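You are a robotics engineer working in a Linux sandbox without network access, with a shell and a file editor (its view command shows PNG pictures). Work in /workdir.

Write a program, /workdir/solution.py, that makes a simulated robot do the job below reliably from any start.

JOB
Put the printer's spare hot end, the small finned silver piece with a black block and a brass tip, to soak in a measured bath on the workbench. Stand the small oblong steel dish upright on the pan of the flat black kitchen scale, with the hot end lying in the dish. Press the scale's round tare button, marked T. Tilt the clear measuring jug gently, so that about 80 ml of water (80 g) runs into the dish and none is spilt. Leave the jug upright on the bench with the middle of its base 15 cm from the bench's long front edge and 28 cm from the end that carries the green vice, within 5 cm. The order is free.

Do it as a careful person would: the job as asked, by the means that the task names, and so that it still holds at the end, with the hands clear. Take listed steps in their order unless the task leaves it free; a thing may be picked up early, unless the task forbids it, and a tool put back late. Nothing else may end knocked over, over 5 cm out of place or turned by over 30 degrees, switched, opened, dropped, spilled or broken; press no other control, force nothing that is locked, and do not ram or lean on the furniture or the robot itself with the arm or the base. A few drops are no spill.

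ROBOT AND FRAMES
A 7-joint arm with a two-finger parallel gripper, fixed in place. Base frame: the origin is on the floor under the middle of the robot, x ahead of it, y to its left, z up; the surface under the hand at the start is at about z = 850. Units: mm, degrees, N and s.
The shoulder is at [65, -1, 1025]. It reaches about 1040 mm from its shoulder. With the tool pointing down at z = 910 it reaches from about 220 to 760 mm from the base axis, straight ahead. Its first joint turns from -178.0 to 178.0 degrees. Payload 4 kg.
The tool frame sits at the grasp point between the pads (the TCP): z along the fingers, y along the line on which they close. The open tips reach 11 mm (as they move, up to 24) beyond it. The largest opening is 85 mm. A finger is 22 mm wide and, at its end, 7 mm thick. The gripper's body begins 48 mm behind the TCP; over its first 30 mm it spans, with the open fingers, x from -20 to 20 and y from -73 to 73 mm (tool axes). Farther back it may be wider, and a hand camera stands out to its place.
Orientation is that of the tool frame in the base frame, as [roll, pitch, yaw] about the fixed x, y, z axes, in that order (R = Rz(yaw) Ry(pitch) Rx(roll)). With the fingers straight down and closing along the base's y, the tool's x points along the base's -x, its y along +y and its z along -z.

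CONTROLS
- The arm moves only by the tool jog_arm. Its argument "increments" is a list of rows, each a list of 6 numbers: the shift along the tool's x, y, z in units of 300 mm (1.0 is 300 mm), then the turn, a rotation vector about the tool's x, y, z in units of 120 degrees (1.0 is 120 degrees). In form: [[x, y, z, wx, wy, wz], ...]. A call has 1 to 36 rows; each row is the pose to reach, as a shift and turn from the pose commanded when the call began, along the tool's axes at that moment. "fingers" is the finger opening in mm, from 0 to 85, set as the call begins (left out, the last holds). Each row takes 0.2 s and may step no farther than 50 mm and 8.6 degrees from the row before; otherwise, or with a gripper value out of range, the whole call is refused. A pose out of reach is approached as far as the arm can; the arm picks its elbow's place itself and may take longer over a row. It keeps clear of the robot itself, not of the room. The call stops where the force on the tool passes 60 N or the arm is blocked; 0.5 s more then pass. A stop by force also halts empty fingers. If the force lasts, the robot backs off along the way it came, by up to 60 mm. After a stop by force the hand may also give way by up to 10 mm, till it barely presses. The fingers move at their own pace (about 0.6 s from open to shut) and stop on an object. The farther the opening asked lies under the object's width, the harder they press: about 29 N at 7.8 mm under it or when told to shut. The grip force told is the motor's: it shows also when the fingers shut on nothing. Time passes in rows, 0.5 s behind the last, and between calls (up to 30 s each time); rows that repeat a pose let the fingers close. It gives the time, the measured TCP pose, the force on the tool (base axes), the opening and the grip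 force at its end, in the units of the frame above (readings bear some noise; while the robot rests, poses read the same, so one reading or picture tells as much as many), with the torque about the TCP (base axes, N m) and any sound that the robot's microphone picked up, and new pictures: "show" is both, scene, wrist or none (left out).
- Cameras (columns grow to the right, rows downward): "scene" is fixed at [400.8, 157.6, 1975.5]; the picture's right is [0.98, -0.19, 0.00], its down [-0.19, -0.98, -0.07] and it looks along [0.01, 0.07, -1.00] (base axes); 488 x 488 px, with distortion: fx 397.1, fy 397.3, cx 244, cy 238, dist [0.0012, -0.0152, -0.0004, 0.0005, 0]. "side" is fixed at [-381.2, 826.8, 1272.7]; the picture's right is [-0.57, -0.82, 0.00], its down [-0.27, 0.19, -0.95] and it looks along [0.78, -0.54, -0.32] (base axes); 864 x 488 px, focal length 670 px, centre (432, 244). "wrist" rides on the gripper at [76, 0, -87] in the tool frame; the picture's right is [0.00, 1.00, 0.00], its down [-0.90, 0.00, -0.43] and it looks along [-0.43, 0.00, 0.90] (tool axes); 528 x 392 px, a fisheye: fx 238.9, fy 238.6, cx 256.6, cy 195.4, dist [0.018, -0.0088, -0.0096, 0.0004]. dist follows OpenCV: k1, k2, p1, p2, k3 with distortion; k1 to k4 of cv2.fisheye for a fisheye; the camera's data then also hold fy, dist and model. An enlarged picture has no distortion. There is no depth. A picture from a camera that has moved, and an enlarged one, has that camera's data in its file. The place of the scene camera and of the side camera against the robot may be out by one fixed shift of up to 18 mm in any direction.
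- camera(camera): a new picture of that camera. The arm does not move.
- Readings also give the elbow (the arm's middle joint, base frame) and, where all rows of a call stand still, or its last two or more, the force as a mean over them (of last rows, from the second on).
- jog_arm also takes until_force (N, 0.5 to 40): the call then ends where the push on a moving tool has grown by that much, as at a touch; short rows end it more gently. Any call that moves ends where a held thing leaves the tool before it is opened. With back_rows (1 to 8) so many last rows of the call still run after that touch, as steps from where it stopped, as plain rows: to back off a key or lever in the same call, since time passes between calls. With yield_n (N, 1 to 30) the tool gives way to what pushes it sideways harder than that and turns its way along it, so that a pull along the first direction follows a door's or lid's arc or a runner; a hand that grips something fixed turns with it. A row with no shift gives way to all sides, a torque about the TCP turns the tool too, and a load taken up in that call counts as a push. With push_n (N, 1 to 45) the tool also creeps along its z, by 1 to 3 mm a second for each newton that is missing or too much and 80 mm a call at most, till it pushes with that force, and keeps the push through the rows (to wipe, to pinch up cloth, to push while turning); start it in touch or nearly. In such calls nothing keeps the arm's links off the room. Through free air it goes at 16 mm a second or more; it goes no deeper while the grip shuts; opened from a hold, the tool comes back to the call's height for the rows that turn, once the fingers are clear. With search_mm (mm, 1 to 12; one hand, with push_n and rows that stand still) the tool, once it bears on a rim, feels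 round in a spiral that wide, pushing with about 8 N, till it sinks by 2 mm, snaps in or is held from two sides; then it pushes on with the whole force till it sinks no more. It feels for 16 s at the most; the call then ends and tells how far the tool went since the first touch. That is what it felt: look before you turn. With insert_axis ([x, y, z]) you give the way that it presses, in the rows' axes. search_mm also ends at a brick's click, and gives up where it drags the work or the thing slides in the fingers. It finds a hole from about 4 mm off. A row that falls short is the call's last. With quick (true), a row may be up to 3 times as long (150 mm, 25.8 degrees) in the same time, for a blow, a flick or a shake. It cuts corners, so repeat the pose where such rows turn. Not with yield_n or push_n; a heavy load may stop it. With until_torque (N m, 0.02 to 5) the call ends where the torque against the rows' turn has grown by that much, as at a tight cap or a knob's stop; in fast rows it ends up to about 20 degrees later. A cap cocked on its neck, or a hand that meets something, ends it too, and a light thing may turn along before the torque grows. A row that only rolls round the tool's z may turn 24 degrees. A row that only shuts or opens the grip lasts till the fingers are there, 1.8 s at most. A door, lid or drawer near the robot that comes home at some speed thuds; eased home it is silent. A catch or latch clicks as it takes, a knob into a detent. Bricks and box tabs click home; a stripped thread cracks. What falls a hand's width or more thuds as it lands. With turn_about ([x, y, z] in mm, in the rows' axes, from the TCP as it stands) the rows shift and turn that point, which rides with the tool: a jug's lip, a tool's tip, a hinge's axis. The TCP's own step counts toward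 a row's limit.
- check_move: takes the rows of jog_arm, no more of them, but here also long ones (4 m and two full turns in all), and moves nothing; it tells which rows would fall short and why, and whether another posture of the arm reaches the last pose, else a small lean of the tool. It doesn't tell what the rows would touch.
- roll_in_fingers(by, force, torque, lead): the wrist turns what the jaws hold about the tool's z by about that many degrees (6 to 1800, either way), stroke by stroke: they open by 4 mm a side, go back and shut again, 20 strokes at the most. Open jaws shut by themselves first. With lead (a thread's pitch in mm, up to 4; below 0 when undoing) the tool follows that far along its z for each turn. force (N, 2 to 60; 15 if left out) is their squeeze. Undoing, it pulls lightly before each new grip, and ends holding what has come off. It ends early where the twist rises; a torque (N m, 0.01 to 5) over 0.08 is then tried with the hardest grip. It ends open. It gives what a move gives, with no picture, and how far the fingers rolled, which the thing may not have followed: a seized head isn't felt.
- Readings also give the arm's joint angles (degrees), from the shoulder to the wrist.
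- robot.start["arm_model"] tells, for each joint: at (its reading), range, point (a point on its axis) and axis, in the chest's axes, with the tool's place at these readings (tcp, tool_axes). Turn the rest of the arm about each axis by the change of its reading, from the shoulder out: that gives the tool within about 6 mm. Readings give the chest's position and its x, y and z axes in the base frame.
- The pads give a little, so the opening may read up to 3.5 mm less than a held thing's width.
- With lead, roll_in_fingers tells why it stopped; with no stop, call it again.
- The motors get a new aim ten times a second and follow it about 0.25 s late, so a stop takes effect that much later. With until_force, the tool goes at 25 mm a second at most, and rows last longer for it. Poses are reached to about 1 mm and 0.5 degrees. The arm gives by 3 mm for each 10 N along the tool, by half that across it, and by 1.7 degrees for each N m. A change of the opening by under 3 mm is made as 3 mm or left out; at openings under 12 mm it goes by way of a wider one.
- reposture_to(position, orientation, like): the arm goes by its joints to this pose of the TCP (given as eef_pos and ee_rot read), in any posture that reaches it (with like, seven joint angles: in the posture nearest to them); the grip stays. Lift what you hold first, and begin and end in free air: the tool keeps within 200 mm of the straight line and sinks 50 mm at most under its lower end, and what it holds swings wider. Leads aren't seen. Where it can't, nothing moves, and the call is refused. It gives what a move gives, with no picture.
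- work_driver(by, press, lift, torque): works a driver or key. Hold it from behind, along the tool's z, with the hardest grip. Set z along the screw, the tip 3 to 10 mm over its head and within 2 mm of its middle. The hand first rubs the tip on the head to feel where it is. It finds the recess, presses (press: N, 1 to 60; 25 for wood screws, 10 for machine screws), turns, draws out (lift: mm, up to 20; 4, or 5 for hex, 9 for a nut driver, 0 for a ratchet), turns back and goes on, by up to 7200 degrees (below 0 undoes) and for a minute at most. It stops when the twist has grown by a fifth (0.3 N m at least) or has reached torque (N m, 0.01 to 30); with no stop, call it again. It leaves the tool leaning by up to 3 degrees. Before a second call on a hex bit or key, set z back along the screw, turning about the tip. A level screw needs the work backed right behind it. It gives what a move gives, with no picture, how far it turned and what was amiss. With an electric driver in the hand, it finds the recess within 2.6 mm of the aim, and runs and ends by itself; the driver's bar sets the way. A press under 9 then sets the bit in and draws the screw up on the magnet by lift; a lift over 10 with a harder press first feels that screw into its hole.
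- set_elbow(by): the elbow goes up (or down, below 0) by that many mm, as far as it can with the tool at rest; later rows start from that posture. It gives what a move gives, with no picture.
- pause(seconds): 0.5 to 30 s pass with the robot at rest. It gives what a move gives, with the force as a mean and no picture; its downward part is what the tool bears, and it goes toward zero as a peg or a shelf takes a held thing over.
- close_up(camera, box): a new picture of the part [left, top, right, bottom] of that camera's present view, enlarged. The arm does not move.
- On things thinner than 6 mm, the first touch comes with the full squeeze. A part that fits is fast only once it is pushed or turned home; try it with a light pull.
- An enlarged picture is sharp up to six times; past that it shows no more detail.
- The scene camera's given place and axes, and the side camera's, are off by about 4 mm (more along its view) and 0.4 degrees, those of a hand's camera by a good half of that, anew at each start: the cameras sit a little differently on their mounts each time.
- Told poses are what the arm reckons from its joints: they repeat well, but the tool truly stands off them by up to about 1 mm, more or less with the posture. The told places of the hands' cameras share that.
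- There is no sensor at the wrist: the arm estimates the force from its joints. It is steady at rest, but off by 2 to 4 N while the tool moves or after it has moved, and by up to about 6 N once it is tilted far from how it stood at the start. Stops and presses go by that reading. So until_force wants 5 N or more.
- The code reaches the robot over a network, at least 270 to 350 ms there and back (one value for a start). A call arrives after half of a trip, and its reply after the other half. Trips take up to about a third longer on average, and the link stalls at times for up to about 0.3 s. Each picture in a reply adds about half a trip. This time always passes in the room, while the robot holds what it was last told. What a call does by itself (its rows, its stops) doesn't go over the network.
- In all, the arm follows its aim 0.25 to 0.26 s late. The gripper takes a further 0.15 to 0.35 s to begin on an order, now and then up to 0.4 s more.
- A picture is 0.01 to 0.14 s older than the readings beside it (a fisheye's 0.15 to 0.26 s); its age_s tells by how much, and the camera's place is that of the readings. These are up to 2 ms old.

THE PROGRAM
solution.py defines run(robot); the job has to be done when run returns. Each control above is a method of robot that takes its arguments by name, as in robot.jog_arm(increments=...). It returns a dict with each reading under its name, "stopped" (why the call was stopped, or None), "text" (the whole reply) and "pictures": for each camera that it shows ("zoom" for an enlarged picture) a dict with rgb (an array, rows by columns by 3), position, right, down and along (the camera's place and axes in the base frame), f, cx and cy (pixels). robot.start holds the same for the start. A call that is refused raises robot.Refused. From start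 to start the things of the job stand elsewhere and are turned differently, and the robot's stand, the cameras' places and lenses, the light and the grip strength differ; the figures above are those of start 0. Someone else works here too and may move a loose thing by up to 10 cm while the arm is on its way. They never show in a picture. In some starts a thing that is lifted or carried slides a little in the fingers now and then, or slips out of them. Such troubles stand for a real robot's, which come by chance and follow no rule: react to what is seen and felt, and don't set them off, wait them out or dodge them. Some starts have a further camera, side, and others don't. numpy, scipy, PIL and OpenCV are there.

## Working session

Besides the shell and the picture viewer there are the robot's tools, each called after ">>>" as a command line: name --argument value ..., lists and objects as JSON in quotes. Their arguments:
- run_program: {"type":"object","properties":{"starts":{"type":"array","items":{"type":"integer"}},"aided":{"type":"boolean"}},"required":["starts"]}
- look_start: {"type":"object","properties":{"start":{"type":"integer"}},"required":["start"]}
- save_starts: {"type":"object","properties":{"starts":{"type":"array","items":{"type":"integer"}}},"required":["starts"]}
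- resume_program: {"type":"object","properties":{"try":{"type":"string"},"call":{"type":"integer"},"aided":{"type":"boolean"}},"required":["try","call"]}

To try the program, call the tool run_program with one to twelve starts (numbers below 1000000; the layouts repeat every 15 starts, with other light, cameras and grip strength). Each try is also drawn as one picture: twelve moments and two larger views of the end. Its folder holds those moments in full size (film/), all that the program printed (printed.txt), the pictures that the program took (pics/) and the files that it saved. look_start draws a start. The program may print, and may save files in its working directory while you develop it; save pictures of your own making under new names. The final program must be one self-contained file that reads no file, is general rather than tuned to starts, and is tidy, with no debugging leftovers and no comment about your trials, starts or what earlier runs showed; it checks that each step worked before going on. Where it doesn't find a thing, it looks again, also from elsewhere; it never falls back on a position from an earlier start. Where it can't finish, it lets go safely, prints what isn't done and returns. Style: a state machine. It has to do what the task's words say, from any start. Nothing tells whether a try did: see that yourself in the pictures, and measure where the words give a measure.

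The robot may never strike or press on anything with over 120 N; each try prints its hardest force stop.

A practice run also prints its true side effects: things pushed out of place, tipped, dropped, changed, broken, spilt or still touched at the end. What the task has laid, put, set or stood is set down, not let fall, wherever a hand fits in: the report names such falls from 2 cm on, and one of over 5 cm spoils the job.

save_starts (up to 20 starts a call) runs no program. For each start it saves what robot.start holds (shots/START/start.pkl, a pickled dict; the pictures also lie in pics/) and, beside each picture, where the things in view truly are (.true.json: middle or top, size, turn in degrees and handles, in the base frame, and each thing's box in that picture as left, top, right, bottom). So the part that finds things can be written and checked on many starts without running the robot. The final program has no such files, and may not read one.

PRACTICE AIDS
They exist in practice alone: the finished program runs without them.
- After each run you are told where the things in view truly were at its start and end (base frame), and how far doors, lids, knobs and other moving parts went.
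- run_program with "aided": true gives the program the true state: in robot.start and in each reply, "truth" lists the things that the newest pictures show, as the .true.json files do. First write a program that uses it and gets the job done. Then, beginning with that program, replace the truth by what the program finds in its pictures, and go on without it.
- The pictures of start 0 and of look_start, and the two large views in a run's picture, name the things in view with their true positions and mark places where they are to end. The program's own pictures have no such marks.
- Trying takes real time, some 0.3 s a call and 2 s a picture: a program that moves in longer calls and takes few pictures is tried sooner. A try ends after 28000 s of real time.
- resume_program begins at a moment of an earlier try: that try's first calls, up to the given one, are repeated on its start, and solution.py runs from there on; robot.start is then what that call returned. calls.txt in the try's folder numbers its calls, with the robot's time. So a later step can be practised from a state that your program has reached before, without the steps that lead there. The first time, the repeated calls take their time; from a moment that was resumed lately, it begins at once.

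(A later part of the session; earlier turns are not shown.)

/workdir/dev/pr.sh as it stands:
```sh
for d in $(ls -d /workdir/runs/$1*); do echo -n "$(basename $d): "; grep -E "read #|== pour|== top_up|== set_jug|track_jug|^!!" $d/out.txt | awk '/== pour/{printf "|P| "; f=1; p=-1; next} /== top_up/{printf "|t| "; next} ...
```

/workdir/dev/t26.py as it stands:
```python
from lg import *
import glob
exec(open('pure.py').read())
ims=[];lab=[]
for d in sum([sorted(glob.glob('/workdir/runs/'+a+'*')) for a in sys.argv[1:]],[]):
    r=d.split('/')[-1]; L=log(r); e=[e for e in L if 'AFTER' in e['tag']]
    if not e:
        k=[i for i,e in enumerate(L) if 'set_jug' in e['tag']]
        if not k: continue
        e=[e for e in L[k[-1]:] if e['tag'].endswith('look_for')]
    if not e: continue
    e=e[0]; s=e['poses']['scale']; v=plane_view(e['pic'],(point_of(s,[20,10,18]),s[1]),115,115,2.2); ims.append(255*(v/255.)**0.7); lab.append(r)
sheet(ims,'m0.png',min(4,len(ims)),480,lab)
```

```bash
cd /workdir/dev; python3 summ.py 041; bash pr.sh 041; python3 t26.py 041
```

```text
041_start25 S.dD.hH!.hH.T.jBP!.j!.jBPt!.jBPt!.jBPttJ.c | sc 0.87 di 0.79 0.74 0.62 he 0.83 0.66 0.73 jug 0.21 0.16 front 0.66 | onset ['42.5'] max 45.7 None 6 g 81 early ['6.5', '0.2', '5.1']
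       !! lay hot end: the hand did not get where it was sent (stopped in row 16: the held thing left the tool; the commanded pose is now the measured one)
       !! pour: the jug has slid too far in the fingers
       !! fetch jug: I do not find the jug
       !! top up: the jug has slid too far in the fingers
       !! top up: I cannot tilt the jug any further
041_start49 S.dD.hH.T.jBPttJ.c | sc 0.83 di 0.81 0.66 0.59 he 0.82 0.97 0.82 jug 0.64 0.40 front 0.75 | onset ['36.0'] max 39.5 None 2 g 76 early ['0.2', '-1.6', '0.4']
041_start53 S.dD.hH.T.jBPttJ.c | sc 0.85 di 0.84 0.75 0.61 he 0.82 0.92 0.74 jug 0.66 0.31 front 0.69 | onset ['38.5'] max 42.7 None 2 g 77 early ['1.1', '0.4', '2.0']
041_start54 S.dD!.dD.hH!.hH.T.jB!.jBPttJ.c | sc 0.76 di 0.79 0.64 0.60 he 0.53 0.94 0.76 jug 0.33 0.02 front 0.88 | onset ['38.4'] max 42.8 None 3 g 85 early ['0.0', '0.5', '4.1']
       !! set dish: the hand did not get where it was sent (stopped in row 21: the held thing left the tool; the commanded pose is now the measured one)
       !! lay hot end: the hand did not get where it was sent (stopped in row 18: the held thing left the tool; the commanded pose is now the measured one)
       !! bring jug: the jug has slid too far in the fingers
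041_start55 S.dD.hH.d!.d!.dD.T.jBPtJ.c | sc 0.87 di 0.81 0.54 0.62 he 0.84 0.95 0.85 jug 0.56 0.34 front 0.84 | onset ['47.5'] max 50.0 None 2 g 82 early ['0.6', '2.1', '0.2', '1.0']
       !! fetch dish: the fingers met something on their way down to the dish
       !! fetch dish: the hand did not get where it was sent (stopped in row 5: the held thing left the tool; the commanded pose is now the measured one)
041_start56 S.dD.hH.T.jBPtJ.c | sc 0.88 di 0.86 0.79 0.61 he 0.80 0.95 0.80 jug 0.63 0.19 front 0.74 | onset ['47.6'] max 50.1 None 2 g 85 early ['2.6', '-2.2', '16.0']
041_start57 S.dD.hH.T.jBPttJ.c | sc 0.83 di 0.84 0.70 0.61 he 0.86 0.90 0.57 jug 0.71 0.45 front 0.86 | onset ['34.4'] max 40.8 None 2 g 80 early ['0.1', '-0.1', '-0.2']
041_start58 S.dD!.dD.hH!.hH!.hH.T.jB!.jBPtttJ.c | sc 0.86 di 0.81 0.65 0.60 he 0.32 0.97 0.77 jug 0.59 0.14 front 0.87 | onset ['34.8'] max 41.1 None 3 g 81 early ['0.4', '0.4', '5.0']
       !! set dish: the hand did not get where it was sent (stopped in row 8: the held thing left the tool; the commanded pose is now the measured one)
       !! lay hot end: the hand did not get where it was sent (stopped in row 11: the held thing left the tool; the commanded pose is now the measured one)
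       !! lay hot end: the hand did not get where it was sent (stopped in row 4: the held thing left the tool; the commanded pose is now the measured one)
       !! bring jug: the jug has slid too far in the fingers
041_start63 S.dD.hH.T.jB!.jB!.jBPttJ.c | sc 0.85 di 0.86 0.65 0.62 he 0.81 0.98 0.92 jug 0.55 0.05 front 0.70 | onset ['39.4'] max 45.3 None 1 g 82 early ['0.3', '-0.6', '0.3']
       !! bring jug: the jug has slid too far in the fingers
       !! bring jug: the jug has slid too far in the fingers
041_start64 S.dD.hH.T.jBPttJ.c | sc 0.87 di 0.85 0.66 0.62 he 0.85 0.97 0.83 jug 0.67 0.29 front 0.74 | onset ['37.0'] max 41.3 None 2 g 82 early ['0.0', '-0.4', '2.7']
041_start65 S.dD.hH.T.jBPtJ.c | sc 0.87 di 0.86 0.80 0.62 he 0.86 0.91 0.82 jug 0.66 0.23 front 0.69 | onset ['44.4'] max 46.5 None 2 g 77 early ['1.0', '0.3', '5.5']
041_start66 S.dD.hjJ.hH.T.jBPttJ.c | sc 0.87 di 0.77 0.66 0.62 he 0.85 0.93 0.88 jug 0.65 0.31 front 0.73 | onset ['43.1'] max 47.2 None 2 g 80 early ['0.1', '2.8', '0.1', '2.1']
041_start25: |P| ~ ~ ~ ~ ! ~ ~ ~ None@None ! None@None ~ ~ ~ ~ ~ |P| ~ 2@42.5 ~ 8@37.0 |t| 10@31.0 . ~ ! ~ ~ ~ None@None 10@None . ~ ~ ~ ~ ~ |P| 10@22.1 . . . . . . . . . . . . . . . . . . . . . . ~ 18@41.8 22@43.9 |t| 67@37.0 . ~ 68@38.9 . . . . . . . . . . . ~ . . ! ~ ~ ~ None@None 68@None . ~ ~ ~ ~ ~ |P| 68@18.4 . |t| . . ~ . . . . . . . . . . . . . . . . . . . . . . . . . . . . . ~ . . . . . . . . . . . . . . . ~ 69@43.3 . . 70@44.8 72@45.2 75@45.5 80@45.7 |t| 82@35.7 81@35.7 |J| None@None 81@None . ! 
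041_start49: |P| 3@36.0 17@38.5 |t| 69@31.5 . 76@39.5 |t| . . |J| None@None 76@None . ! 
041_start53: |P| 3@38.5 17@41.0 |t| 71@34.0 . 72@42.0 73@42.3 76@42.7 |t| 77@32.7 . |J| None@None 77@None . ! 
041_start54: |P| 2@38.4 23@40.9 |t| 62@33.4 66@33.4 . 69@41.5 . 72@42.3 75@42.6 81@42.8 |t| 85@32.8 . |J| None@None 85@None . ! 
041_start55: |P| 2@47.5 16@50.0 |t| 82@43.1 . |J| None@None 82@None . ! 
041_start56: |P| ~ 3@47.6 19@50.1 |t| 85@43.0 . |J| None@None 85@None . ! 
041_start57: |P| ~ 3@34.4 8@36.9 |t| 62@30.9 . 68@39.1 . . 70@40.1 72@40.5 76@40.8 |t| 80@30.8 . |J| None@None 80@None . ! 
041_start58: |P| 2@34.8 12@37.3 |t| 62@30.8 . 69@39.0 |t| 70@29.0 . . . . . . . . 71@40.3 74@40.7 76@40.9 79@41.1 |t| 81@31.1 . |J| None@None 81@None . ! 
041_start63: |P| ~ ~ ~ 4@39.4 10@41.9 |t| 59@35.6 60@35.6 ~ 61@41.6 . 62@43.0 . 63@44.0 68@44.5 70@44.8 74@45.2 79@45.3 |t| 82@35.3 . |J| None@None 82@None . ! 
041_start64: |P| ~ ~ 2@37.0 15@39.5 |t| 60@32.8 . ~ . ~ . . . . . . 61@39.7 ~ 66@38.4 . . 67@39.8 68@40.3 71@40.7 73@41.0 77@41.3 |t| 82@31.3 . |J| None@None 82@None . ! 
041_start65: |P| ~ 8@44.4 31@46.5 |t| 77@38.3 . |J| None@None 77@None . ! 
041_start66: |P| ~ ~ 3@43.1 ~ 33@44.1 |t| 46@36.1 . 48@44.6 . 51@45.6 55@46.1 59@46.6 68@47.1 76@47.2 |t| 80@37.2 . |J| None@None 80@None . ! 
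```

View /workdir/dev/m0.png

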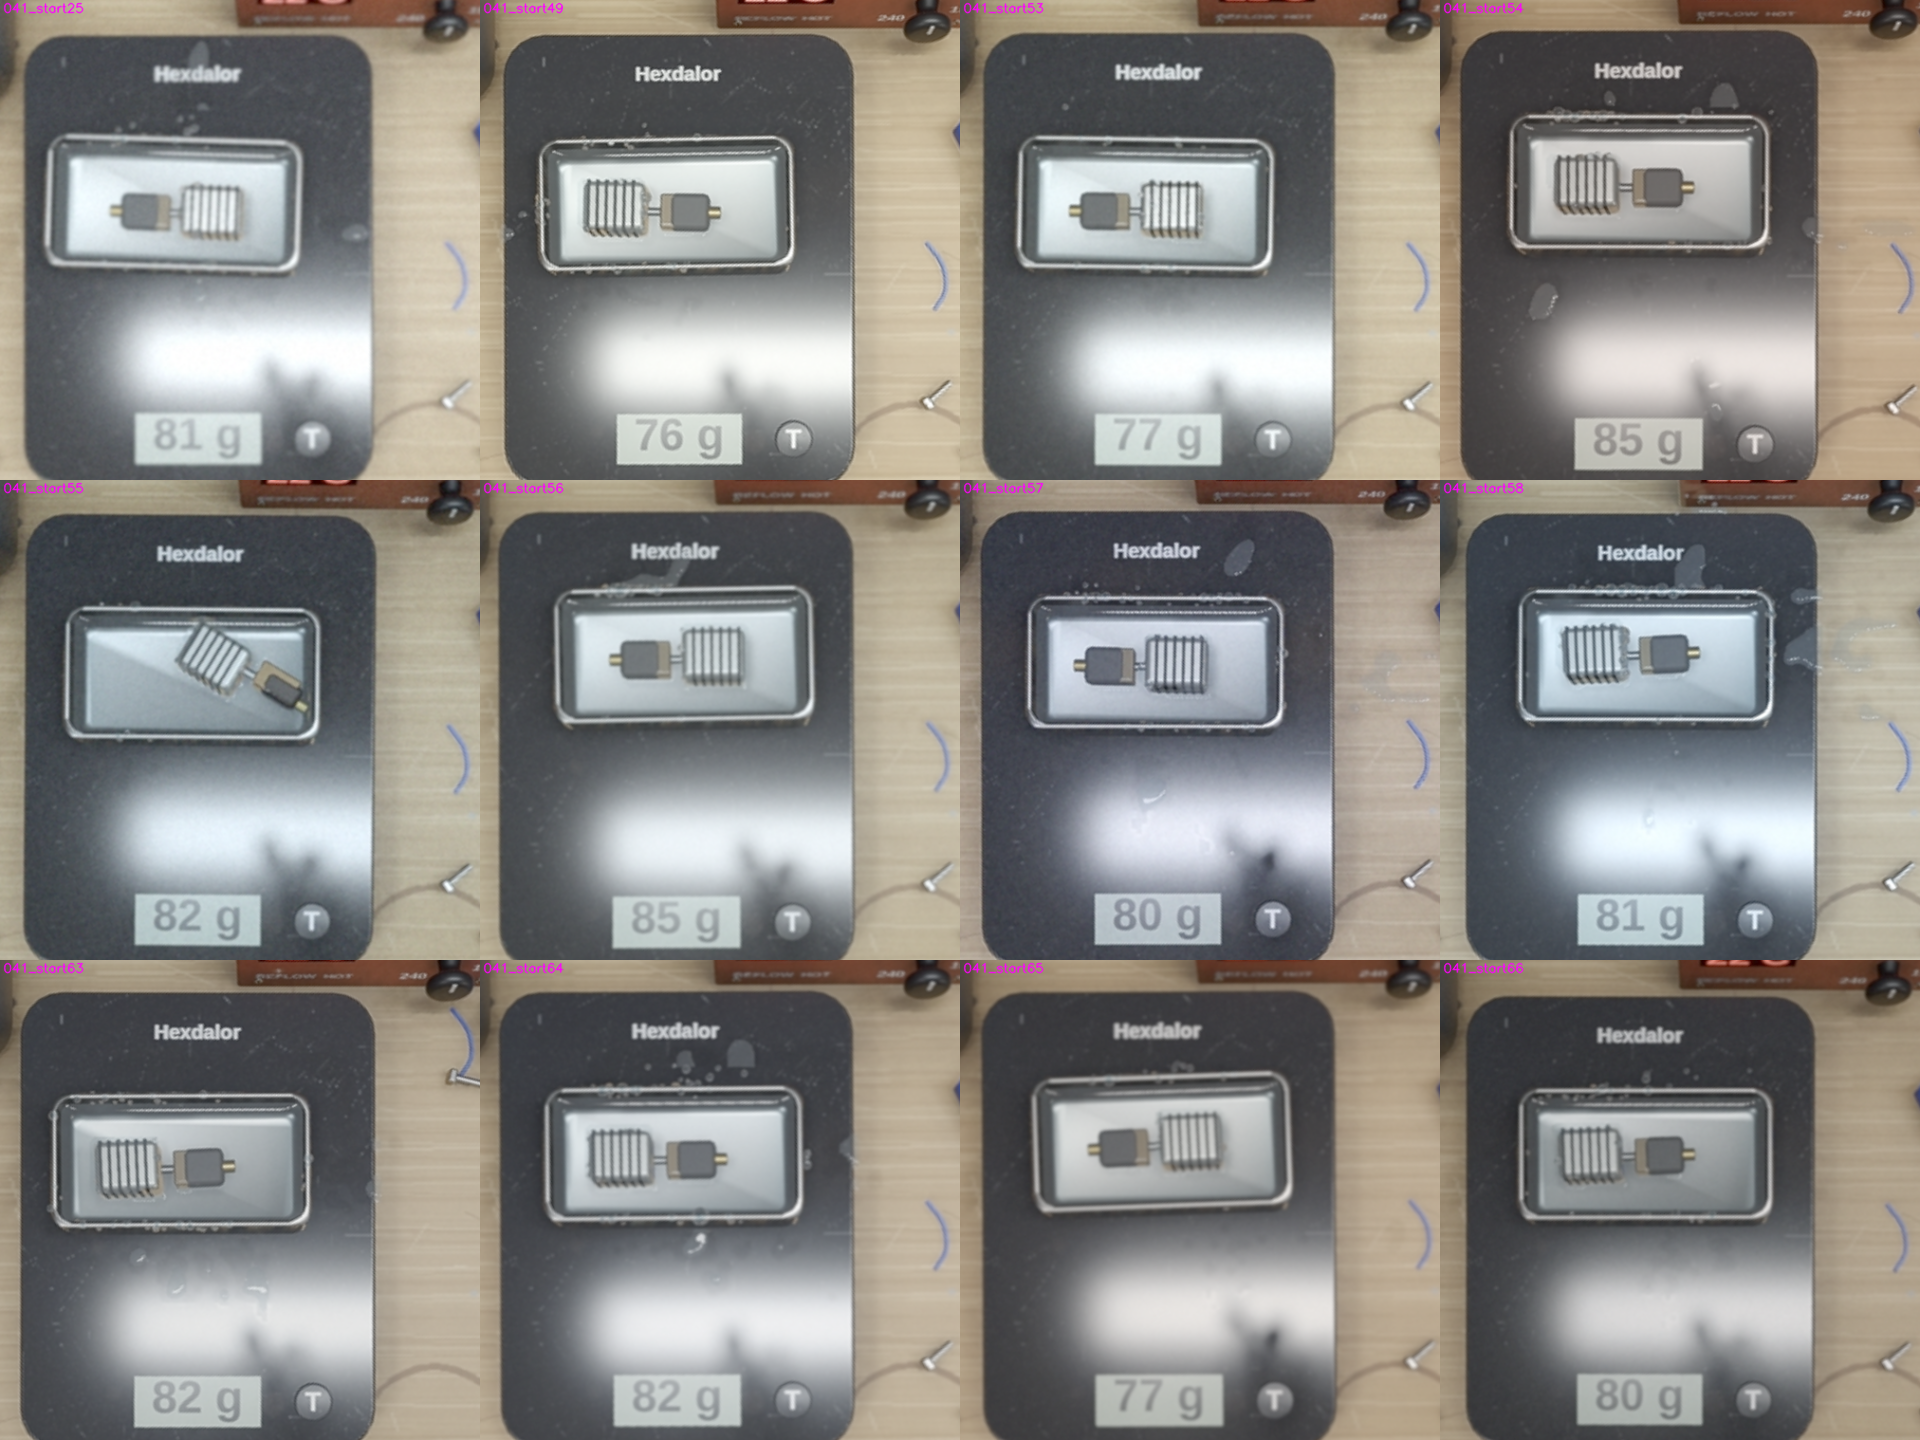

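```bash
cd /workdir/dev; wc -l p_*.py; cat p_job.py
```

```text
   123 p_arm.py
   109 p_arm_old.py
    54 p_bench.py
   123 p_geo.py
    76 p_geo_old.py
   624 p_job.py
   593 p_job_v1.py
    48 p_jug.py
    32 p_jug_old.py
    62 p_ocr.py
    64 p_ocr_old.py
   223 p_see.py
   191 p_see_old.py
  2322 total


# -------------------------------------------------------------- the camera

PLACEMENT = ("position", "right", "down", "along")


def picture_in(reply):
    (pic,) = reply["pictures"].values()
    return dict(pic, **{key: np.array(pic[key], float) for key in PLACEMENT})


class Eye:
    """The wrist camera."""

    def __init__(self, robot, arm):
        self.robot, self.arm, self.tint = robot, arm, None
        self.lens = self.picture()
        self.mount = {key: (self.lens[key] - arm.p * (key == "position")) @ arm.R for key in PLACEMENT}

    def picture(self, place=None, radius=None):
        """The whole picture, or an enlarged one of what lies within 'radius' of a place."""
        if place is None:
            return picture_in(self.robot.camera(camera="wrist"))
        lens = dict(self.lens, **{key: self.arm.R @ self.mount[key] + self.arm.p * (key == "position")
                                  for key in PLACEMENT})
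        size = np.array(lens["rgb"].shape[1::-1])
        half = int(np.clip(lens["f"] * radius / np.linalg.norm(place - lens["position"]), 33, size[1] / 2 - 1))
        corner = np.clip(project(lens, place) - half, 0, size - 2 * half - 1).astype(int)
        return picture_in(self.robot.close_up(camera="wrist", box=np.r_[corner, corner + 2 * half].tolist()))

    def shot(self, place=None, radius=None):
        pic = self.picture(place, radius)
        return pic, hand_mask(pic, self.arm.p, self.arm.R, self.arm.gap)

    def view(self, place=None, radius=None):
        pic, seen = self.shot(place, radius)
        return View(pic, self.tint, seen)


# --------------------------------------------------------------- the grips

# Balls that enclose the hand, in the tool frame: x, y, z, radius.
HAND = np.array([[0, 35, -25, 18], [0, -35, -25, 18], [0, 50, -60, 22], [0, -50, -60, 22], [0, 0, -100, 42],
                 [0, 0, -150, 45], [81, 0, -100, 26], [55, 20, -150, 28], [55, -20, -150, 28], [-35, 0, -100, 25]])

# name: the opening for the approach, and the least and the greatest gap of a good hold
FINGERS = {"dish": (22, 1, 7), "hot end": (38, 17, 27), "jug": (30, 3, 13)}

# name: where the fingertips may go (x, y) and how far the hand may roll; the dish is pinched by a long wall
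PINCHES = {"dish": list(product((0, 30, -30), (29, -29), [0])),
           "hot end": list(product([-16], [0], (0, 6, -6, 11, -11)))}


def pinches(name):
    """Grips in a thing's frame: how awkward each is, the tool's pose to take it and that to put it down."""
    for (x, y, roll), facing, lean in product(PINCHES[name], (X, -X), (0, 12, -12, 22, -22)):
        tips = np.array([x, y, 9 + 0.1 * abs(lean)])
        both = [tool_axes(-UP, facing) @ turn(X, angle) @ turn(Y, lean) for angle in (roll, 0)]
        yield abs(x) / 5 + abs(roll) / 3 + abs(lean) / 3.5, *((tips - TIP * R[:, 2], R) for R in both)


def under_fingers(p, R, opening, margin):
    """Points under the open fingertips, and up to 'margin' round them."""
    xs, ys = np.linspace(-11 - margin / 2, 11 + margin / 2, 5), opening / 2 + np.linspace(2, 7 + margin, 3)
    return p + np.array(list(product(xs, np.r_[ys, -ys], [TIP]))) @ R.T


def room_by_jug(p, R, jug):
    balls = p + HAND[:, :3] @ R.T
    beside = np.minimum(off_axis(balls, jug) - 60, off_axis(balls, jug, -62, 88) - 14)
    above = balls[:, 2] - jug[0][2] - 145
    return (np.hypot(np.maximum(beside, 0), np.maximum(above, 0)) - HAND[:, 3]).min()


def reachable(p, R, headroom):
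    return spare_reach(p + headroom * UP, R) > 0 and abs(wrist_twist(p, R)) < 150


# ----------------------------------------------------------------- the job

GRAMS, ENOUGH, TOO_MUCH = 80, 76, 90
FIRST_PART = 73         # the display lags behind a stream, so the water is left to settle before the rest follows
GRAMS_PER_DEGREE = 15.5
FROM_VICE_END, FROM_FRONT = 280, 150
LANE = 170              # things are carried this far from the front edge, in front of the clutter
HOVER, LIFT = 55, 44

# In the scale's frame (x to the right of its display, y away from it) and in the dish's.
DISH_SPOT = (np.array([0, 28, 18]), np.eye(3))
DISPLAY = (np.array([0, -86, 18]), np.eye(3))
TARE_BUTTON = np.array([55.5, -86, 21])
HOT_END_SPOT = (np.array([-7, 0, 4]), np.eye(3))

# name: the radius and the height of a close look, and the least scores from high above and from near by
LOOKS = {"scale": (170, 18, 0.62, None), "dish": (100, 28, 0.62, 0.53),
         "hot end": (70, 15, 0.68, 0.62), "jug": (125, 110, 0.48, None)}

# Rounds of lookouts: the camera's distance from the shoulder, and its bearings from straight into the bench.
ROUNDS = [(540, (50, 17, -17, -50)), (490, (60, 30, 0, -30, -60)), (580, (62, 35, 0, -35, -62))]

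STEPS = {"dish": "the dish is not standing on the pan", "hot end": "the hot end is not lying in the dish",
         "tare": "the scale is not tared", "water": "the dish does not hold about %d g of water" % GRAMS,
         "jug": "the jug is not standing at its place"}


class Job:
    """A state machine: each state is a method that returns the next state, or raises Trouble."""

    def __init__(self, robot):
        self.robot, self.arm = robot, Arm(robot)
        self.eye = Eye(robot, self.arm)
        self.visits, self.done = Counter(), dict.fromkeys(STEPS, False)
        self.inward = self.front = self.jug_place = None
        self.rounds, self.wide_shots, self.lookouts = 0, [], []
        self.poses, self.sights = {}, {}        # where each thing was last known to be, and the view of it
        self.tried = []                         # tool poses at which a grip has failed
        self.target = None                      # where the dish or the hot end in the hand is to go
        self.held = self.grip = None            # the thing in the hand, and the tool's pose in its frame
        self.rim = self.first_rim = self.rim_shift = self.rim_gap = self.tilt = None
        self.grams = self.flow = 0              # on the display, and its rise per second
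        self.laid = self.pressed = self.poured = False

    def run(self):
        state = self.survey
        while state:
            self.visits[state] += 1
            if self.visits[state] > {self.inspect: 30, self.recover: 14}.get(state, 8):
                state = self.give_up
            try:
                state = state()
            except (Trouble, self.robot.Refused) as trouble:
                print("%s: %s" % (state.__name__.replace("_", " "), trouble))
                state = self.report if state == self.give_up else self.recover

    # ------------------------------------------------------------ states

    def survey(self):
        """Finds the bench and the jug's place on it."""
        if self.inward is None:
            if self.visits[self.survey] > 1:
                swing = turn(UP, -40 * np.sign(bearing(self.arm.p) + 10))
                self.arm.move(SHOULDER + swing @ (self.arm.p - SHOULDER), swing @ self.arm.R)
            pic = picture_in(self.robot.camera(camera="scene"))
            self.inward, self.front = front_edge([View(pic, wood_tint(pic["rgb"]))])
        self.look_out()
        views = [View(pic, self.eye.tint, seen) for pic, seen in self.wide_shots]
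        corner, along = vice_corner(views, self.inward, self.front)
        self.jug_place = corner - FROM_VICE_END * along + FROM_FRONT * self.inward
        return self.inspect

    def inspect(self):
        """Looks at how things stand, and chooses the first step that is still open."""
        if "jug" not in self.poses:
            self.find("jug")
        scale = self.find("scale")
        if self.poured:
            grams = self.weigh()
            self.done["water"] = ENOUGH - 2 <= grams <= TOO_MUCH
            if grams >= ENOUGH - 2:
                return self.check_jug
        dish = self.poses["dish"] = facing_like(self.find("dish"), scale)
        self.done["dish"] = close_to(compose(scale, DISH_SPOT), dish, 15, 17, 10)
        if self.poured:
            return self.fetch_jug
        hot_end = self.find("hot end", dish[0] if self.laid else None)
        self.done["hot end"] = self.laid = close_to(dish, hot_end, 31, 20)
        if not self.done["dish"]:
            return self.fetch_dish
        if not self.done["hot end"]:
            return self.fetch_hot_end
        self.done["tare"] = self.pressed and self.weigh() <= 1
        return self.fetch_jug if self.done["tare"] else self.tare

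    def fetch_dish(self):
        return self.set_dish if self.pick("dish", compose(self.poses["scale"], DISH_SPOT)) else self.fetch_jug

    def set_dish(self):
        self.carry(raised(self.target, 36))
        self.lower(self.target, 14)
        self.release(FINGERS["dish"][0])
        return self.inspect

    def fetch_hot_end(self):
        return self.lay_hot_end if self.pick("hot end", compose(self.poses["dish"], HOT_END_SPOT)) else self.fetch_jug

    def lay_hot_end(self):
        """Lowers the hot end into the dish, and lets go only if the dish is still under it."""
        self.carry(raised(self.target, LIFT))
        moved = self.has_moved("dish", 70)
        self.target = facing_like(compose(self.poses["dish"], HOT_END_SPOT), self.target)
        if moved:
            return self.lay_hot_end
        self.carry(raised(self.target, LIFT))
        self.lower(self.target, 14)
        if self.has_moved("dish", 70):
            return self.lay_hot_end
        self.release(self.arm.gap + 5)
        self.laid = True
        return self.inspect

    def tare(self):
        scale = self.poses["scale"]
        touch = point_of(scale, TARE_BUTTON) + TIP * UP
        self.arm.travel(touch + 14 * UP, tool_axes(-UP, scale[1][:, 1]), opening=0)
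        self.arm.feel(touch - 9 * UP, 7, 2)
        self.pressed = True
        self.arm.move(self.arm.p + 40 * UP)
        return self.inspect

    def fetch_jug(self):
        """Takes the jug by its rim: to pour, or else just to move it to its place."""
        jug = self.find("jug")
        rim = next((rim for rim in RIM_GRIPS if reachable(*compose(jug, rim_grip(*rim)), 0)), None)
        if rim is None:
            raise Trouble("the jug is out of reach")
        self.rim, self.first_rim, self.grip = rim, rim, rim_grip(*rim)
        p, R = compose(jug, self.grip)
        self.arm.travel(within_reach(p + 60 * UP, R), R, FINGERS["jug"][0])
        self.pinch("jug", p)
        shifts = grid((7, 7, 7), (1, 1, 1))
        scores = figure_scores(self.see_figures(), self.hand(), rim, shifts)
        if scores.max() < 0.18:
            self.open_and_rise(FINGERS["jug"][0])
            raise Trouble("the jug does not sit between the fingers as it should")
        self.rim_shift = shifts[(scores - 0.001 * np.linalg.norm(shifts, axis=1)).argmax()]
        self.held, self.done["jug"] = "jug", False
        self.arm.move(within_reach(p + LIFT * UP, R, 5), step=8)
        ready = self.done["tare"] and self.done["hot end"] and not self.done["water"]
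        return self.bring_jug if ready and rim == RIM_GRIPS[0] else self.set_jug

    def bring_jug(self):
        """Holds the jug over the dish, tilted less than it takes to pour, and checks both."""
        dish = self.poses["dish"]
        self.carry(pouring_pose(dish, 0, 0))
        self.tilt = 0
        for tilt in (13, 24):
            self.tip_to(tilt)
            self.follow_slide()
        score, place, yaw = match(self.eye.view(), "dish front", dish[0], 45, bearing(dish[1][:, 0]), 24)[0]
        if score < 0.58 or not close_to(dish, (place, turn(UP, yaw)), 16, 12, 12):
            raise Trouble("I do not see the dish under the jug's lip")
        return self.pour

    def pour(self):
        """Finds the tilt at which the water starts, and pours most of it in one stream, as a trickle clings to the jug."""
        self.poured = True
        first = self.settle()
        if first < FIRST_PART - 35:
            while self.grams < first + 2:
                self.tip_on(1)
            self.tip_on(np.interp(self.grams - first, [4, 25], [2.5, 0.5]))
            self.tip_back(after=(FIRST_PART - self.grams - 1.3 * self.flow) / GRAMS_PER_DEGREE)
        return self.top_up

    def top_up(self):
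        """Tilts on in small steps, slower as the display nears the weight, and back just before it is reached."""
        first = self.settle()
        if first >= ENOUGH:
            return self.set_jug
        self.tip_to(self.tilt + 7.5)
        while self.grams + 2 * self.flow < GRAMS - 1:
            self.tip_on(min((GRAMS + 9 - self.grams - 4 * self.flow) / 40, 1 if self.grams < first + 2 else 0.5))
        self.tip_back()
        return self.top_up

    def set_jug(self):
        self.straighten_jug()
        place = (self.jug_place, self.poses["scale"][1])
        self.carry(raised(place, 30))
        self.lower(place, 26)
        self.release(FINGERS["jug"][0])
        return self.inspect

    def check_jug(self):
        self.done["jug"] = np.linalg.norm(self.find("jug")[0] - self.jug_place) < 25
        return self.report if self.done["jug"] else self.fetch_jug

    def recover(self):
        """Frees the hand and straightens a blocked or twisted arm, so that the job can be taken up again."""
        blocked = "blocked" in (self.arm.stopped or "")
        self.free_hand()
        if self.inward is not None and (blocked or abs(self.arm.joints[2]) > 50):
            self.arm.unfold(*self.lookout(540, self.inward)[0])
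        return self.survey if self.jug_place is None else self.inspect

    def give_up(self):
        self.free_hand()
        return self.report

    def report(self):
        open_steps = [text for step, text in STEPS.items() if not self.done[step]]
        print("Not done: %s." % "; ".join(open_steps) if open_steps else "The job is done.")

    # ----------------------------------------------------------- finding

    def in_front(self, place, depth):
        """The place, drawn forward if it lies more than 'depth' behind the bench's front edge."""
        return place - self.inward * max(0, place @ self.inward - self.front - depth)

    def lookout(self, distance, out):
        """A tool pose high over the bench, and the spot that is then in the middle of the camera's free view."""
        camera = at_height(SHOULDER + distance * out, BENCH_Z + 410)
        target = at_height(camera - 57 * out, BENCH_Z)
        return view_pose(self.in_front(camera, 370), target, out), target + 85 * out

    def look_out(self):
        """Pictures the whole bench from a round of high places."""
        distance, bearings = ROUNDS[self.rounds % len(ROUNDS)]
        outs = [turn(UP, angle) @ self.inward for angle in bearings]
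        if (outs[-1] - outs[0]) @ (self.arm.p - SHOULDER) > 0:
            outs.reverse()
        shots = []
        for out in outs:
< truncated lines 330-334 >
...ye.shot())
            shots.append(self.eye.shot(middle, 255))
        self.eye.tint = wood_tint(np.vstack([pic["rgb"] for pic, _ in self.wide_shots]))
        self.lookouts = [View(pic, self.eye.tint, seen) for pic, seen in shots]
        self.rounds += 1

    def guesses(self, name):
        """The likeliest places for a thing, by the last round of lookouts; the best one twice."""
        fits = [fit for view in self.lookouts
                for fit in match(view, name + ", far", at_height(view.pic["position"], BENCH_Z), 330, count=3)]
        places = []
        for _, place, _ in sorted(fits, key=lambda fit: -fit[0]):
            on_bench = 0 < place @ self.inward - self.front < 560 and np.linalg.norm(place - SHOULDER) < 920
            if on_bench and all(np.linalg.norm(place - other) > 50 for other in places):
                places.append(place)
        return places[:1] + places[:4]

    def find(self, name, expected=None):
        """A thing's pose: it is sought where it should be, and then all over the bench."""
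        if expected is None and name in self.poses:
            expected = self.poses[name][0]
        places = self.guesses(name) if expected is None else [expected] * 3
        for search in range(3):
            if search:
                self.look_out()
                places = self.guesses(name)
            if any(self.look_for(name, place, attempt) for attempt, place in enumerate(places)):
                return self.poses[name]
        raise Trouble("I do not find the " + name)

    def look_down_at(self, place, radius, attempt):
        """Takes the camera high over a place, to another side at each attempt."""
        out = unit(flat(place - SHOULDER))
        side = turn(UP, (0, 75, -75, 30)[attempt % 4]) @ out
        camera = self.in_front(at_height(place - (100 if attempt else 60) * side, BENCH_Z + 400), 370)
        self.arm.travel(*view_pose(camera, place - 0.7 * radius * out, out), opening=0)

    def look_for(self, name, place, attempt):
        """Looks closely at a place, then at the likeliest spots round it."""
        radius, height, least, _ = LOOKS[name]
        self.look_down_at(place, radius, attempt)
        wide = None
        for shape in (None, name + ", far", name):
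            spot = self.resting(name, place)
            if shape:
                wide = wide or self.eye.view(spot + height * UP, radius + 110)
                spot = self.resting(name, match(wide, shape, spot, 120)[0][1])
            if self.recognise(name, self.eye.view(spot + height * UP, radius), spot, 40, least):
                return True
        return False

    def resting(self, name, place):
        """The place, at the height of what a thing would rest on there."""
        z = BENCH_Z
        if name in ("dish", "hot end") and close_to(self.poses["scale"], (place, np.eye(3)), 85, 110):
            z += DISH_SPOT[0][2]
        if name == "hot end" and close_to(self.poses["dish"], (place, np.eye(3)), 55, 28):
            z += HOT_END_SPOT[0][2]
        return at_height(place, z)

    def recognise(self, name, view, place, reach, least):
        """Notes a thing's pose if the view shows it near this place."""
        before = self.poses.get(name)
        score, place, yaw = locate(view, name, place, reach, before=before)
        if score < least:
            return False
        pose = (self.resting(name, place), turn(UP, yaw))
        self.poses[name], self.sights[name] = facing_like(pose, before) if name == "dish" and before else pose, view
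        return True

    def has_moved(self, name, reach):
        """Looks at a thing from near by, and tells whether it has left its last known pose."""
        before = self.poses[name]
        if not self.recognise(name, self.eye.view(), before[0], reach, LOOKS[name][3]):
            raise Trouble("the %s is not where I last saw it" % name)
        return not close_to(before, self.poses[name], 10, 10, 8)

    def read(self):
        display = compose(self.poses["scale"], DISPLAY)
        return read_display(self.eye.picture(display[0], 52), display)

    def settle(self):
        """Waits until the display is steady, and tells the weight."""
        last = self.read()
        for _ in range(4):
            self.arm.note(self.robot.pause(seconds=1))
            reading = self.read()
            if None not in (last, reading) and abs(reading - last) <= 1:
                self.grams, self.flow = reading, 0
                return reading
            last = reading
        raise Trouble("I cannot read the display")

    def weigh(self):
        """Reads the display from above, from one side after another in case of glare."""
        for attempt in range(4):
            self.look_down_at(point_of(self.poses["scale"], DISPLAY[0]), 60, attempt)
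            reading = self.read()
            if reading is not None and self.read() in (reading - 1, reading, reading + 1):
                return reading
        raise Trouble("I cannot read the display")

    # ---------------------------------------------------------- handling

    def hand(self):
        return self.arm.p, self.arm.R

    def held_pose(self):
        return compose(self.hand(), inverse(self.grip))

    def choose_grip(self, name, spot):
        """The best way to take a thing to a spot, either way round: (room by the jug, take, give, target)."""
        ways = []
        for (cost, take, give), target in product(pinches(name), (spot, half_turn(spot))):
            (p, R), there = compose(self.poses[name], take), compose(target, give)
            if not (reachable(p, R, HOVER) and reachable(*there, LIFT)):
                continue
            room, opening = room_by_jug(p, R, self.poses["jug"]), FINGERS[name][0]
            cost += abs(wrist_twist(p, R)) / 30 + abs(wrist_twist(*there)) / 40 - min(room, 10) + 30 * (room < 0)
            cost -= 80 * self.sights[name].sample("wood", under_fingers(p, R, opening, 14)[None] + 8 * UP).mean()
            if name == "dish":
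                beside = off_axis(under_fingers(p, R, opening, 0), self.poses["hot end"], -25, 25).min()
                cost += 3 * max(0, 15 - beside)
            cost += sum(20 * np.exp(-np.linalg.norm(p - q) / 25 - np.linalg.norm(turn_vector(R.T @ S)) / 30)
                        for q, S in self.tried)
            ways.append((cost, room, take, give, target))
        if not ways:
            raise Trouble("the %s is out of reach" % name)
        return min(ways, key=lambda way: way[0])[1:]

    def pick(self, name, spot):
        """Grips and lifts the dish or the hot end; False if the jug has to be moved out of the way first."""
        for _ in range(3):
            room, take, give, self.target = self.choose_grip(name, spot)
            jug = self.poses["jug"][0]
            if (room < 0 or jug @ self.inward - self.front < LANE + 60) and np.linalg.norm(jug - self.jug_place) > 50:
                return False
            p, R = compose(self.poses[name], take)
            self.tried.append((p, R))
            self.arm.travel(p + HOVER * UP, R, FINGERS[name][0])
            if not self.has_moved(name, 110):
                break
            self.tried.pop()
        else:
            raise Trouble("the %s does not stay where it is" % name)
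        pose = self.poses[name]
        p, R = compose(pose, take)
        self.arm.move(p + 38 * UP, R, step=15, spin=3)
        self.pinch(name, p)
        score, place, yaw = locate(self.eye.view(), name, pose[0], 36, bearing(pose[1][:, 0]), 12)
        if score < 0.47 or not close_to(pose, (place, turn(UP, yaw)), 12, 10):
            self.open_and_rise(FINGERS[name][0])
            raise Trouble("the %s does not sit between the fingers as it should" % name)
        self.tried.pop()
        self.held, self.grip = name, give
        self.arm.move(p + LIFT * UP, step=15)
        return True

    def pinch(self, name, p):
        """Feels its way down to the grasp point, shuts the fingers and checks their gap."""
        opening, least, most = FINGERS[name]
        if self.arm.feel(p, step=5):
            self.arm.move(within_reach(p + 60 * UP, self.arm.R), step=15)
            raise Trouble("the fingers met something on their way down to the " + name)
        self.arm.fingers(0)
        if not least <= self.arm.gap <= most:
            gap = self.arm.gap
            self.open_and_rise(opening)
            raise Trouble("the fingers shut to %.0f mm, which is not the %s" % (gap, name))

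    def carry(self, goal, strict=True):
        """Takes what is held to a pose: low, and by way of the lane unless the pose is near."""
        if self.held == "jug":
            self.track_jug()
        (start, axes), (end, end_axes) = upright(self.held_pose()), goal
        clear = max(start[2], self.resting(self.held, start)[2] + LIFT)
        legs = [(at_height(start, max(clear, end[2])), axes)]
        if np.linalg.norm(flat(end - start)) > 160:
            leave, enter = (at_height(self.in_front(place, LANE), BENCH_Z + LIFT) for place in (start, end))
            legs = [(at_height(start, clear), axes), (at_height((start + leave) / 2, clear), axes), (leave, axes),
                    (enter, end_axes), (at_height((enter + end) / 2, max(enter[2], end[2])), end_axes)]
        for pose in legs + [goal]:
            if self.held == "jug" and strict:
                self.check_hold()
            if self.shift(pose) > 30 and self.held == "jug":
                self.track_jug()
                self.shift(pose)

    def shift(self, pose):
        """Takes what is held straight to a pose, and tells how far that was."""
        p, R = compose(pose, self.grip)
        p = within_reach(p, R, 0)
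        way = np.linalg.norm(p - self.arm.p) + np.linalg.norm(turn_vector(self.arm.R.T @ R))
        if way > 4:
            self.arm.move(p, R, step=min(way / 3 + 5, 25 if self.held == "jug" else 45), berth=250)
        return way

    def lower(self, pose, early):
        """Lowers what is held until it rests, which it has to do no more than 'early' above the pose."""
        p, _ = compose(pose, self.grip)
        touched = self.arm.feel(p - 12 * UP, 6)
        if self.arm.gap < 0.8:
            raise Trouble("the %s has left the fingers" % self.held)
        if not touched or self.arm.p[2] > p[2] + early:
            miss = self.arm.p[2] - p[2]
            self.arm.move(self.arm.p + 25 * UP, step=15)
            raise Trouble("the %s does not come to rest where it should (%+.0f mm)" % (self.held, miss))

    def open_and_rise(self, opening):
        self.arm.fingers(opening)
        self.arm.move(self.arm.p + 24 * UP, step=10)
        self.arm.move(within_reach(self.arm.p + 32 * UP, self.arm.R, 5), step=20)

    def release(self, opening):
        self.poses[self.held] = self.held_pose()
        self.held = None
        self.open_and_rise(opening)

    def free_hand(self):
        """Sets what is held down on the lane; what the fingers have lost will be sought under the hand."""
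        if self.held and self.arm.gap < 0.8:
            self.poses[self.held] = self.held_pose()
            self.held = self.tilt = None
        if self.held:
            self.straighten_jug()
            place, axes = upright(self.held_pose())
            self.carry((at_height(self.in_front(place, LANE), BENCH_Z + LIFT), axes), strict=False)
            self.arm.feel(self.arm.p - (LIFT + 35) * UP, 6)
            self.release(FINGERS[self.held][0])
        self.arm.rise()

    # ----------------------------------------------------------- pouring

    def see_figures(self):
        return self.eye.view(point_of(self.held_pose(), FIGURES.reshape(-1, 3).mean(axis=0)), 70)

    def track_jug(self):
        """Measures by its graduation how the jug now sits between the fingers."""
        view, rim = self.see_figures(), np.r_[self.rim[:2], 8]
        for spans, steps in (((12, 16, 22), (3, 2, 2)), ((3, 2, 2), (1, 0.5, 0.5))):
            rims = rim + grid(spans, steps)
            scores = figure_scores(view, self.hand(), rims, self.rim_shift)
            change = np.maximum(rims - self.rim, [-np.inf, -np.inf, 0])     # it slides out more readily than in
            rim = rims[(scores - 0.003 * np.linalg.norm(change, axis=1)).argmax()]
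        if scores.max() > 0.18:
            self.rim, self.grip = rim, rim_grip(*rim)
        self.rim_gap = self.arm.gap

    def check_hold(self):
        if self.rim[2] < 8 or abs(self.rim[1] - self.first_rim[1]) > 16:
            raise Trouble("the jug has slid too far in the fingers")

    def pouring_hand(self, tilt):
        """The tool's pose for a tilt; as far as the arm reaches, it swings to keep the display in view."""
        for swing in np.linspace(np.interp(tilt, [30, 52], [0, 18]), 0, 37):
            hand = compose(pouring_pose(self.poses["dish"], tilt, swing), self.grip)
            if spare_reach(*hand) > 12:
                break
        return hand

    def tip_through(self, tilts):
        start, self.tilt = self.pouring_hand(self.tilt), tilts[-1]
        if not self.arm.follow([self.pouring_hand(tilt) for tilt in tilts], start):
            self.tilt = np.degrees(np.arccos(self.held_pose()[1][2, 2].clip(-1, 1)))
            raise Trouble("the jug did not tilt as it should (%s)" % (self.arm.stopped or "out of reach"))

    def tip_to(self, tilt):
        self.tip_through(self.tilt + (tilt - self.tilt) * eased(abs(tilt - self.tilt) / 1.5 + 1))

    def tip_on(self, by):
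        """Tilts a little further, and notes the weight and the flow."""
        if self.tilt > 85 or spare_reach(*self.pouring_hand(self.tilt + by)) < 0:
            raise Trouble("I cannot tilt the jug any further")
        began = self.arm.reply["time"]
        self.tip_to(self.tilt + by)
        if abs(self.arm.gap - self.rim_gap) > 0.25:
            self.follow_slide()
        passed = self.arm.reply["time"] - began
        for _ in range(3):
            reading = self.read()
            if reading is not None and -3 <= reading - self.grams <= 30 * passed:
                self.grams, self.flow = reading, max(reading - self.grams, 0) / passed
                return
        raise Trouble("I cannot read the display")

    def tip_back(self, after=0):
        """Keeps the stream going for 'after' more degrees, and cuts it off."""
        onward = np.arange(0.125, after, 0.125)
        back = onward.max(initial=0) - np.array([1.6, 4.2, 6.8, 8.5, 9.5, 10])
        self.tip_through(self.tilt + np.r_[onward, back])

    def straighten_jug(self):
        if self.tilt is not None:
            self.tip_to(0)
            self.tilt = None

    def follow_slide(self):
        """Brings the lip back over the dish after a slide, with the jug a little less tilted than it is now."""
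        self.track_jug()
        self.tilt = min(self.tilt, np.degrees(np.arcsin(self.held_pose()[1][2, 0]))) - 1.5
        self.arm.move(*self.pouring_hand(self.tilt), step=5, spin=2)
        self.check_hold()


def run(robot):
    Job(robot).run()
```

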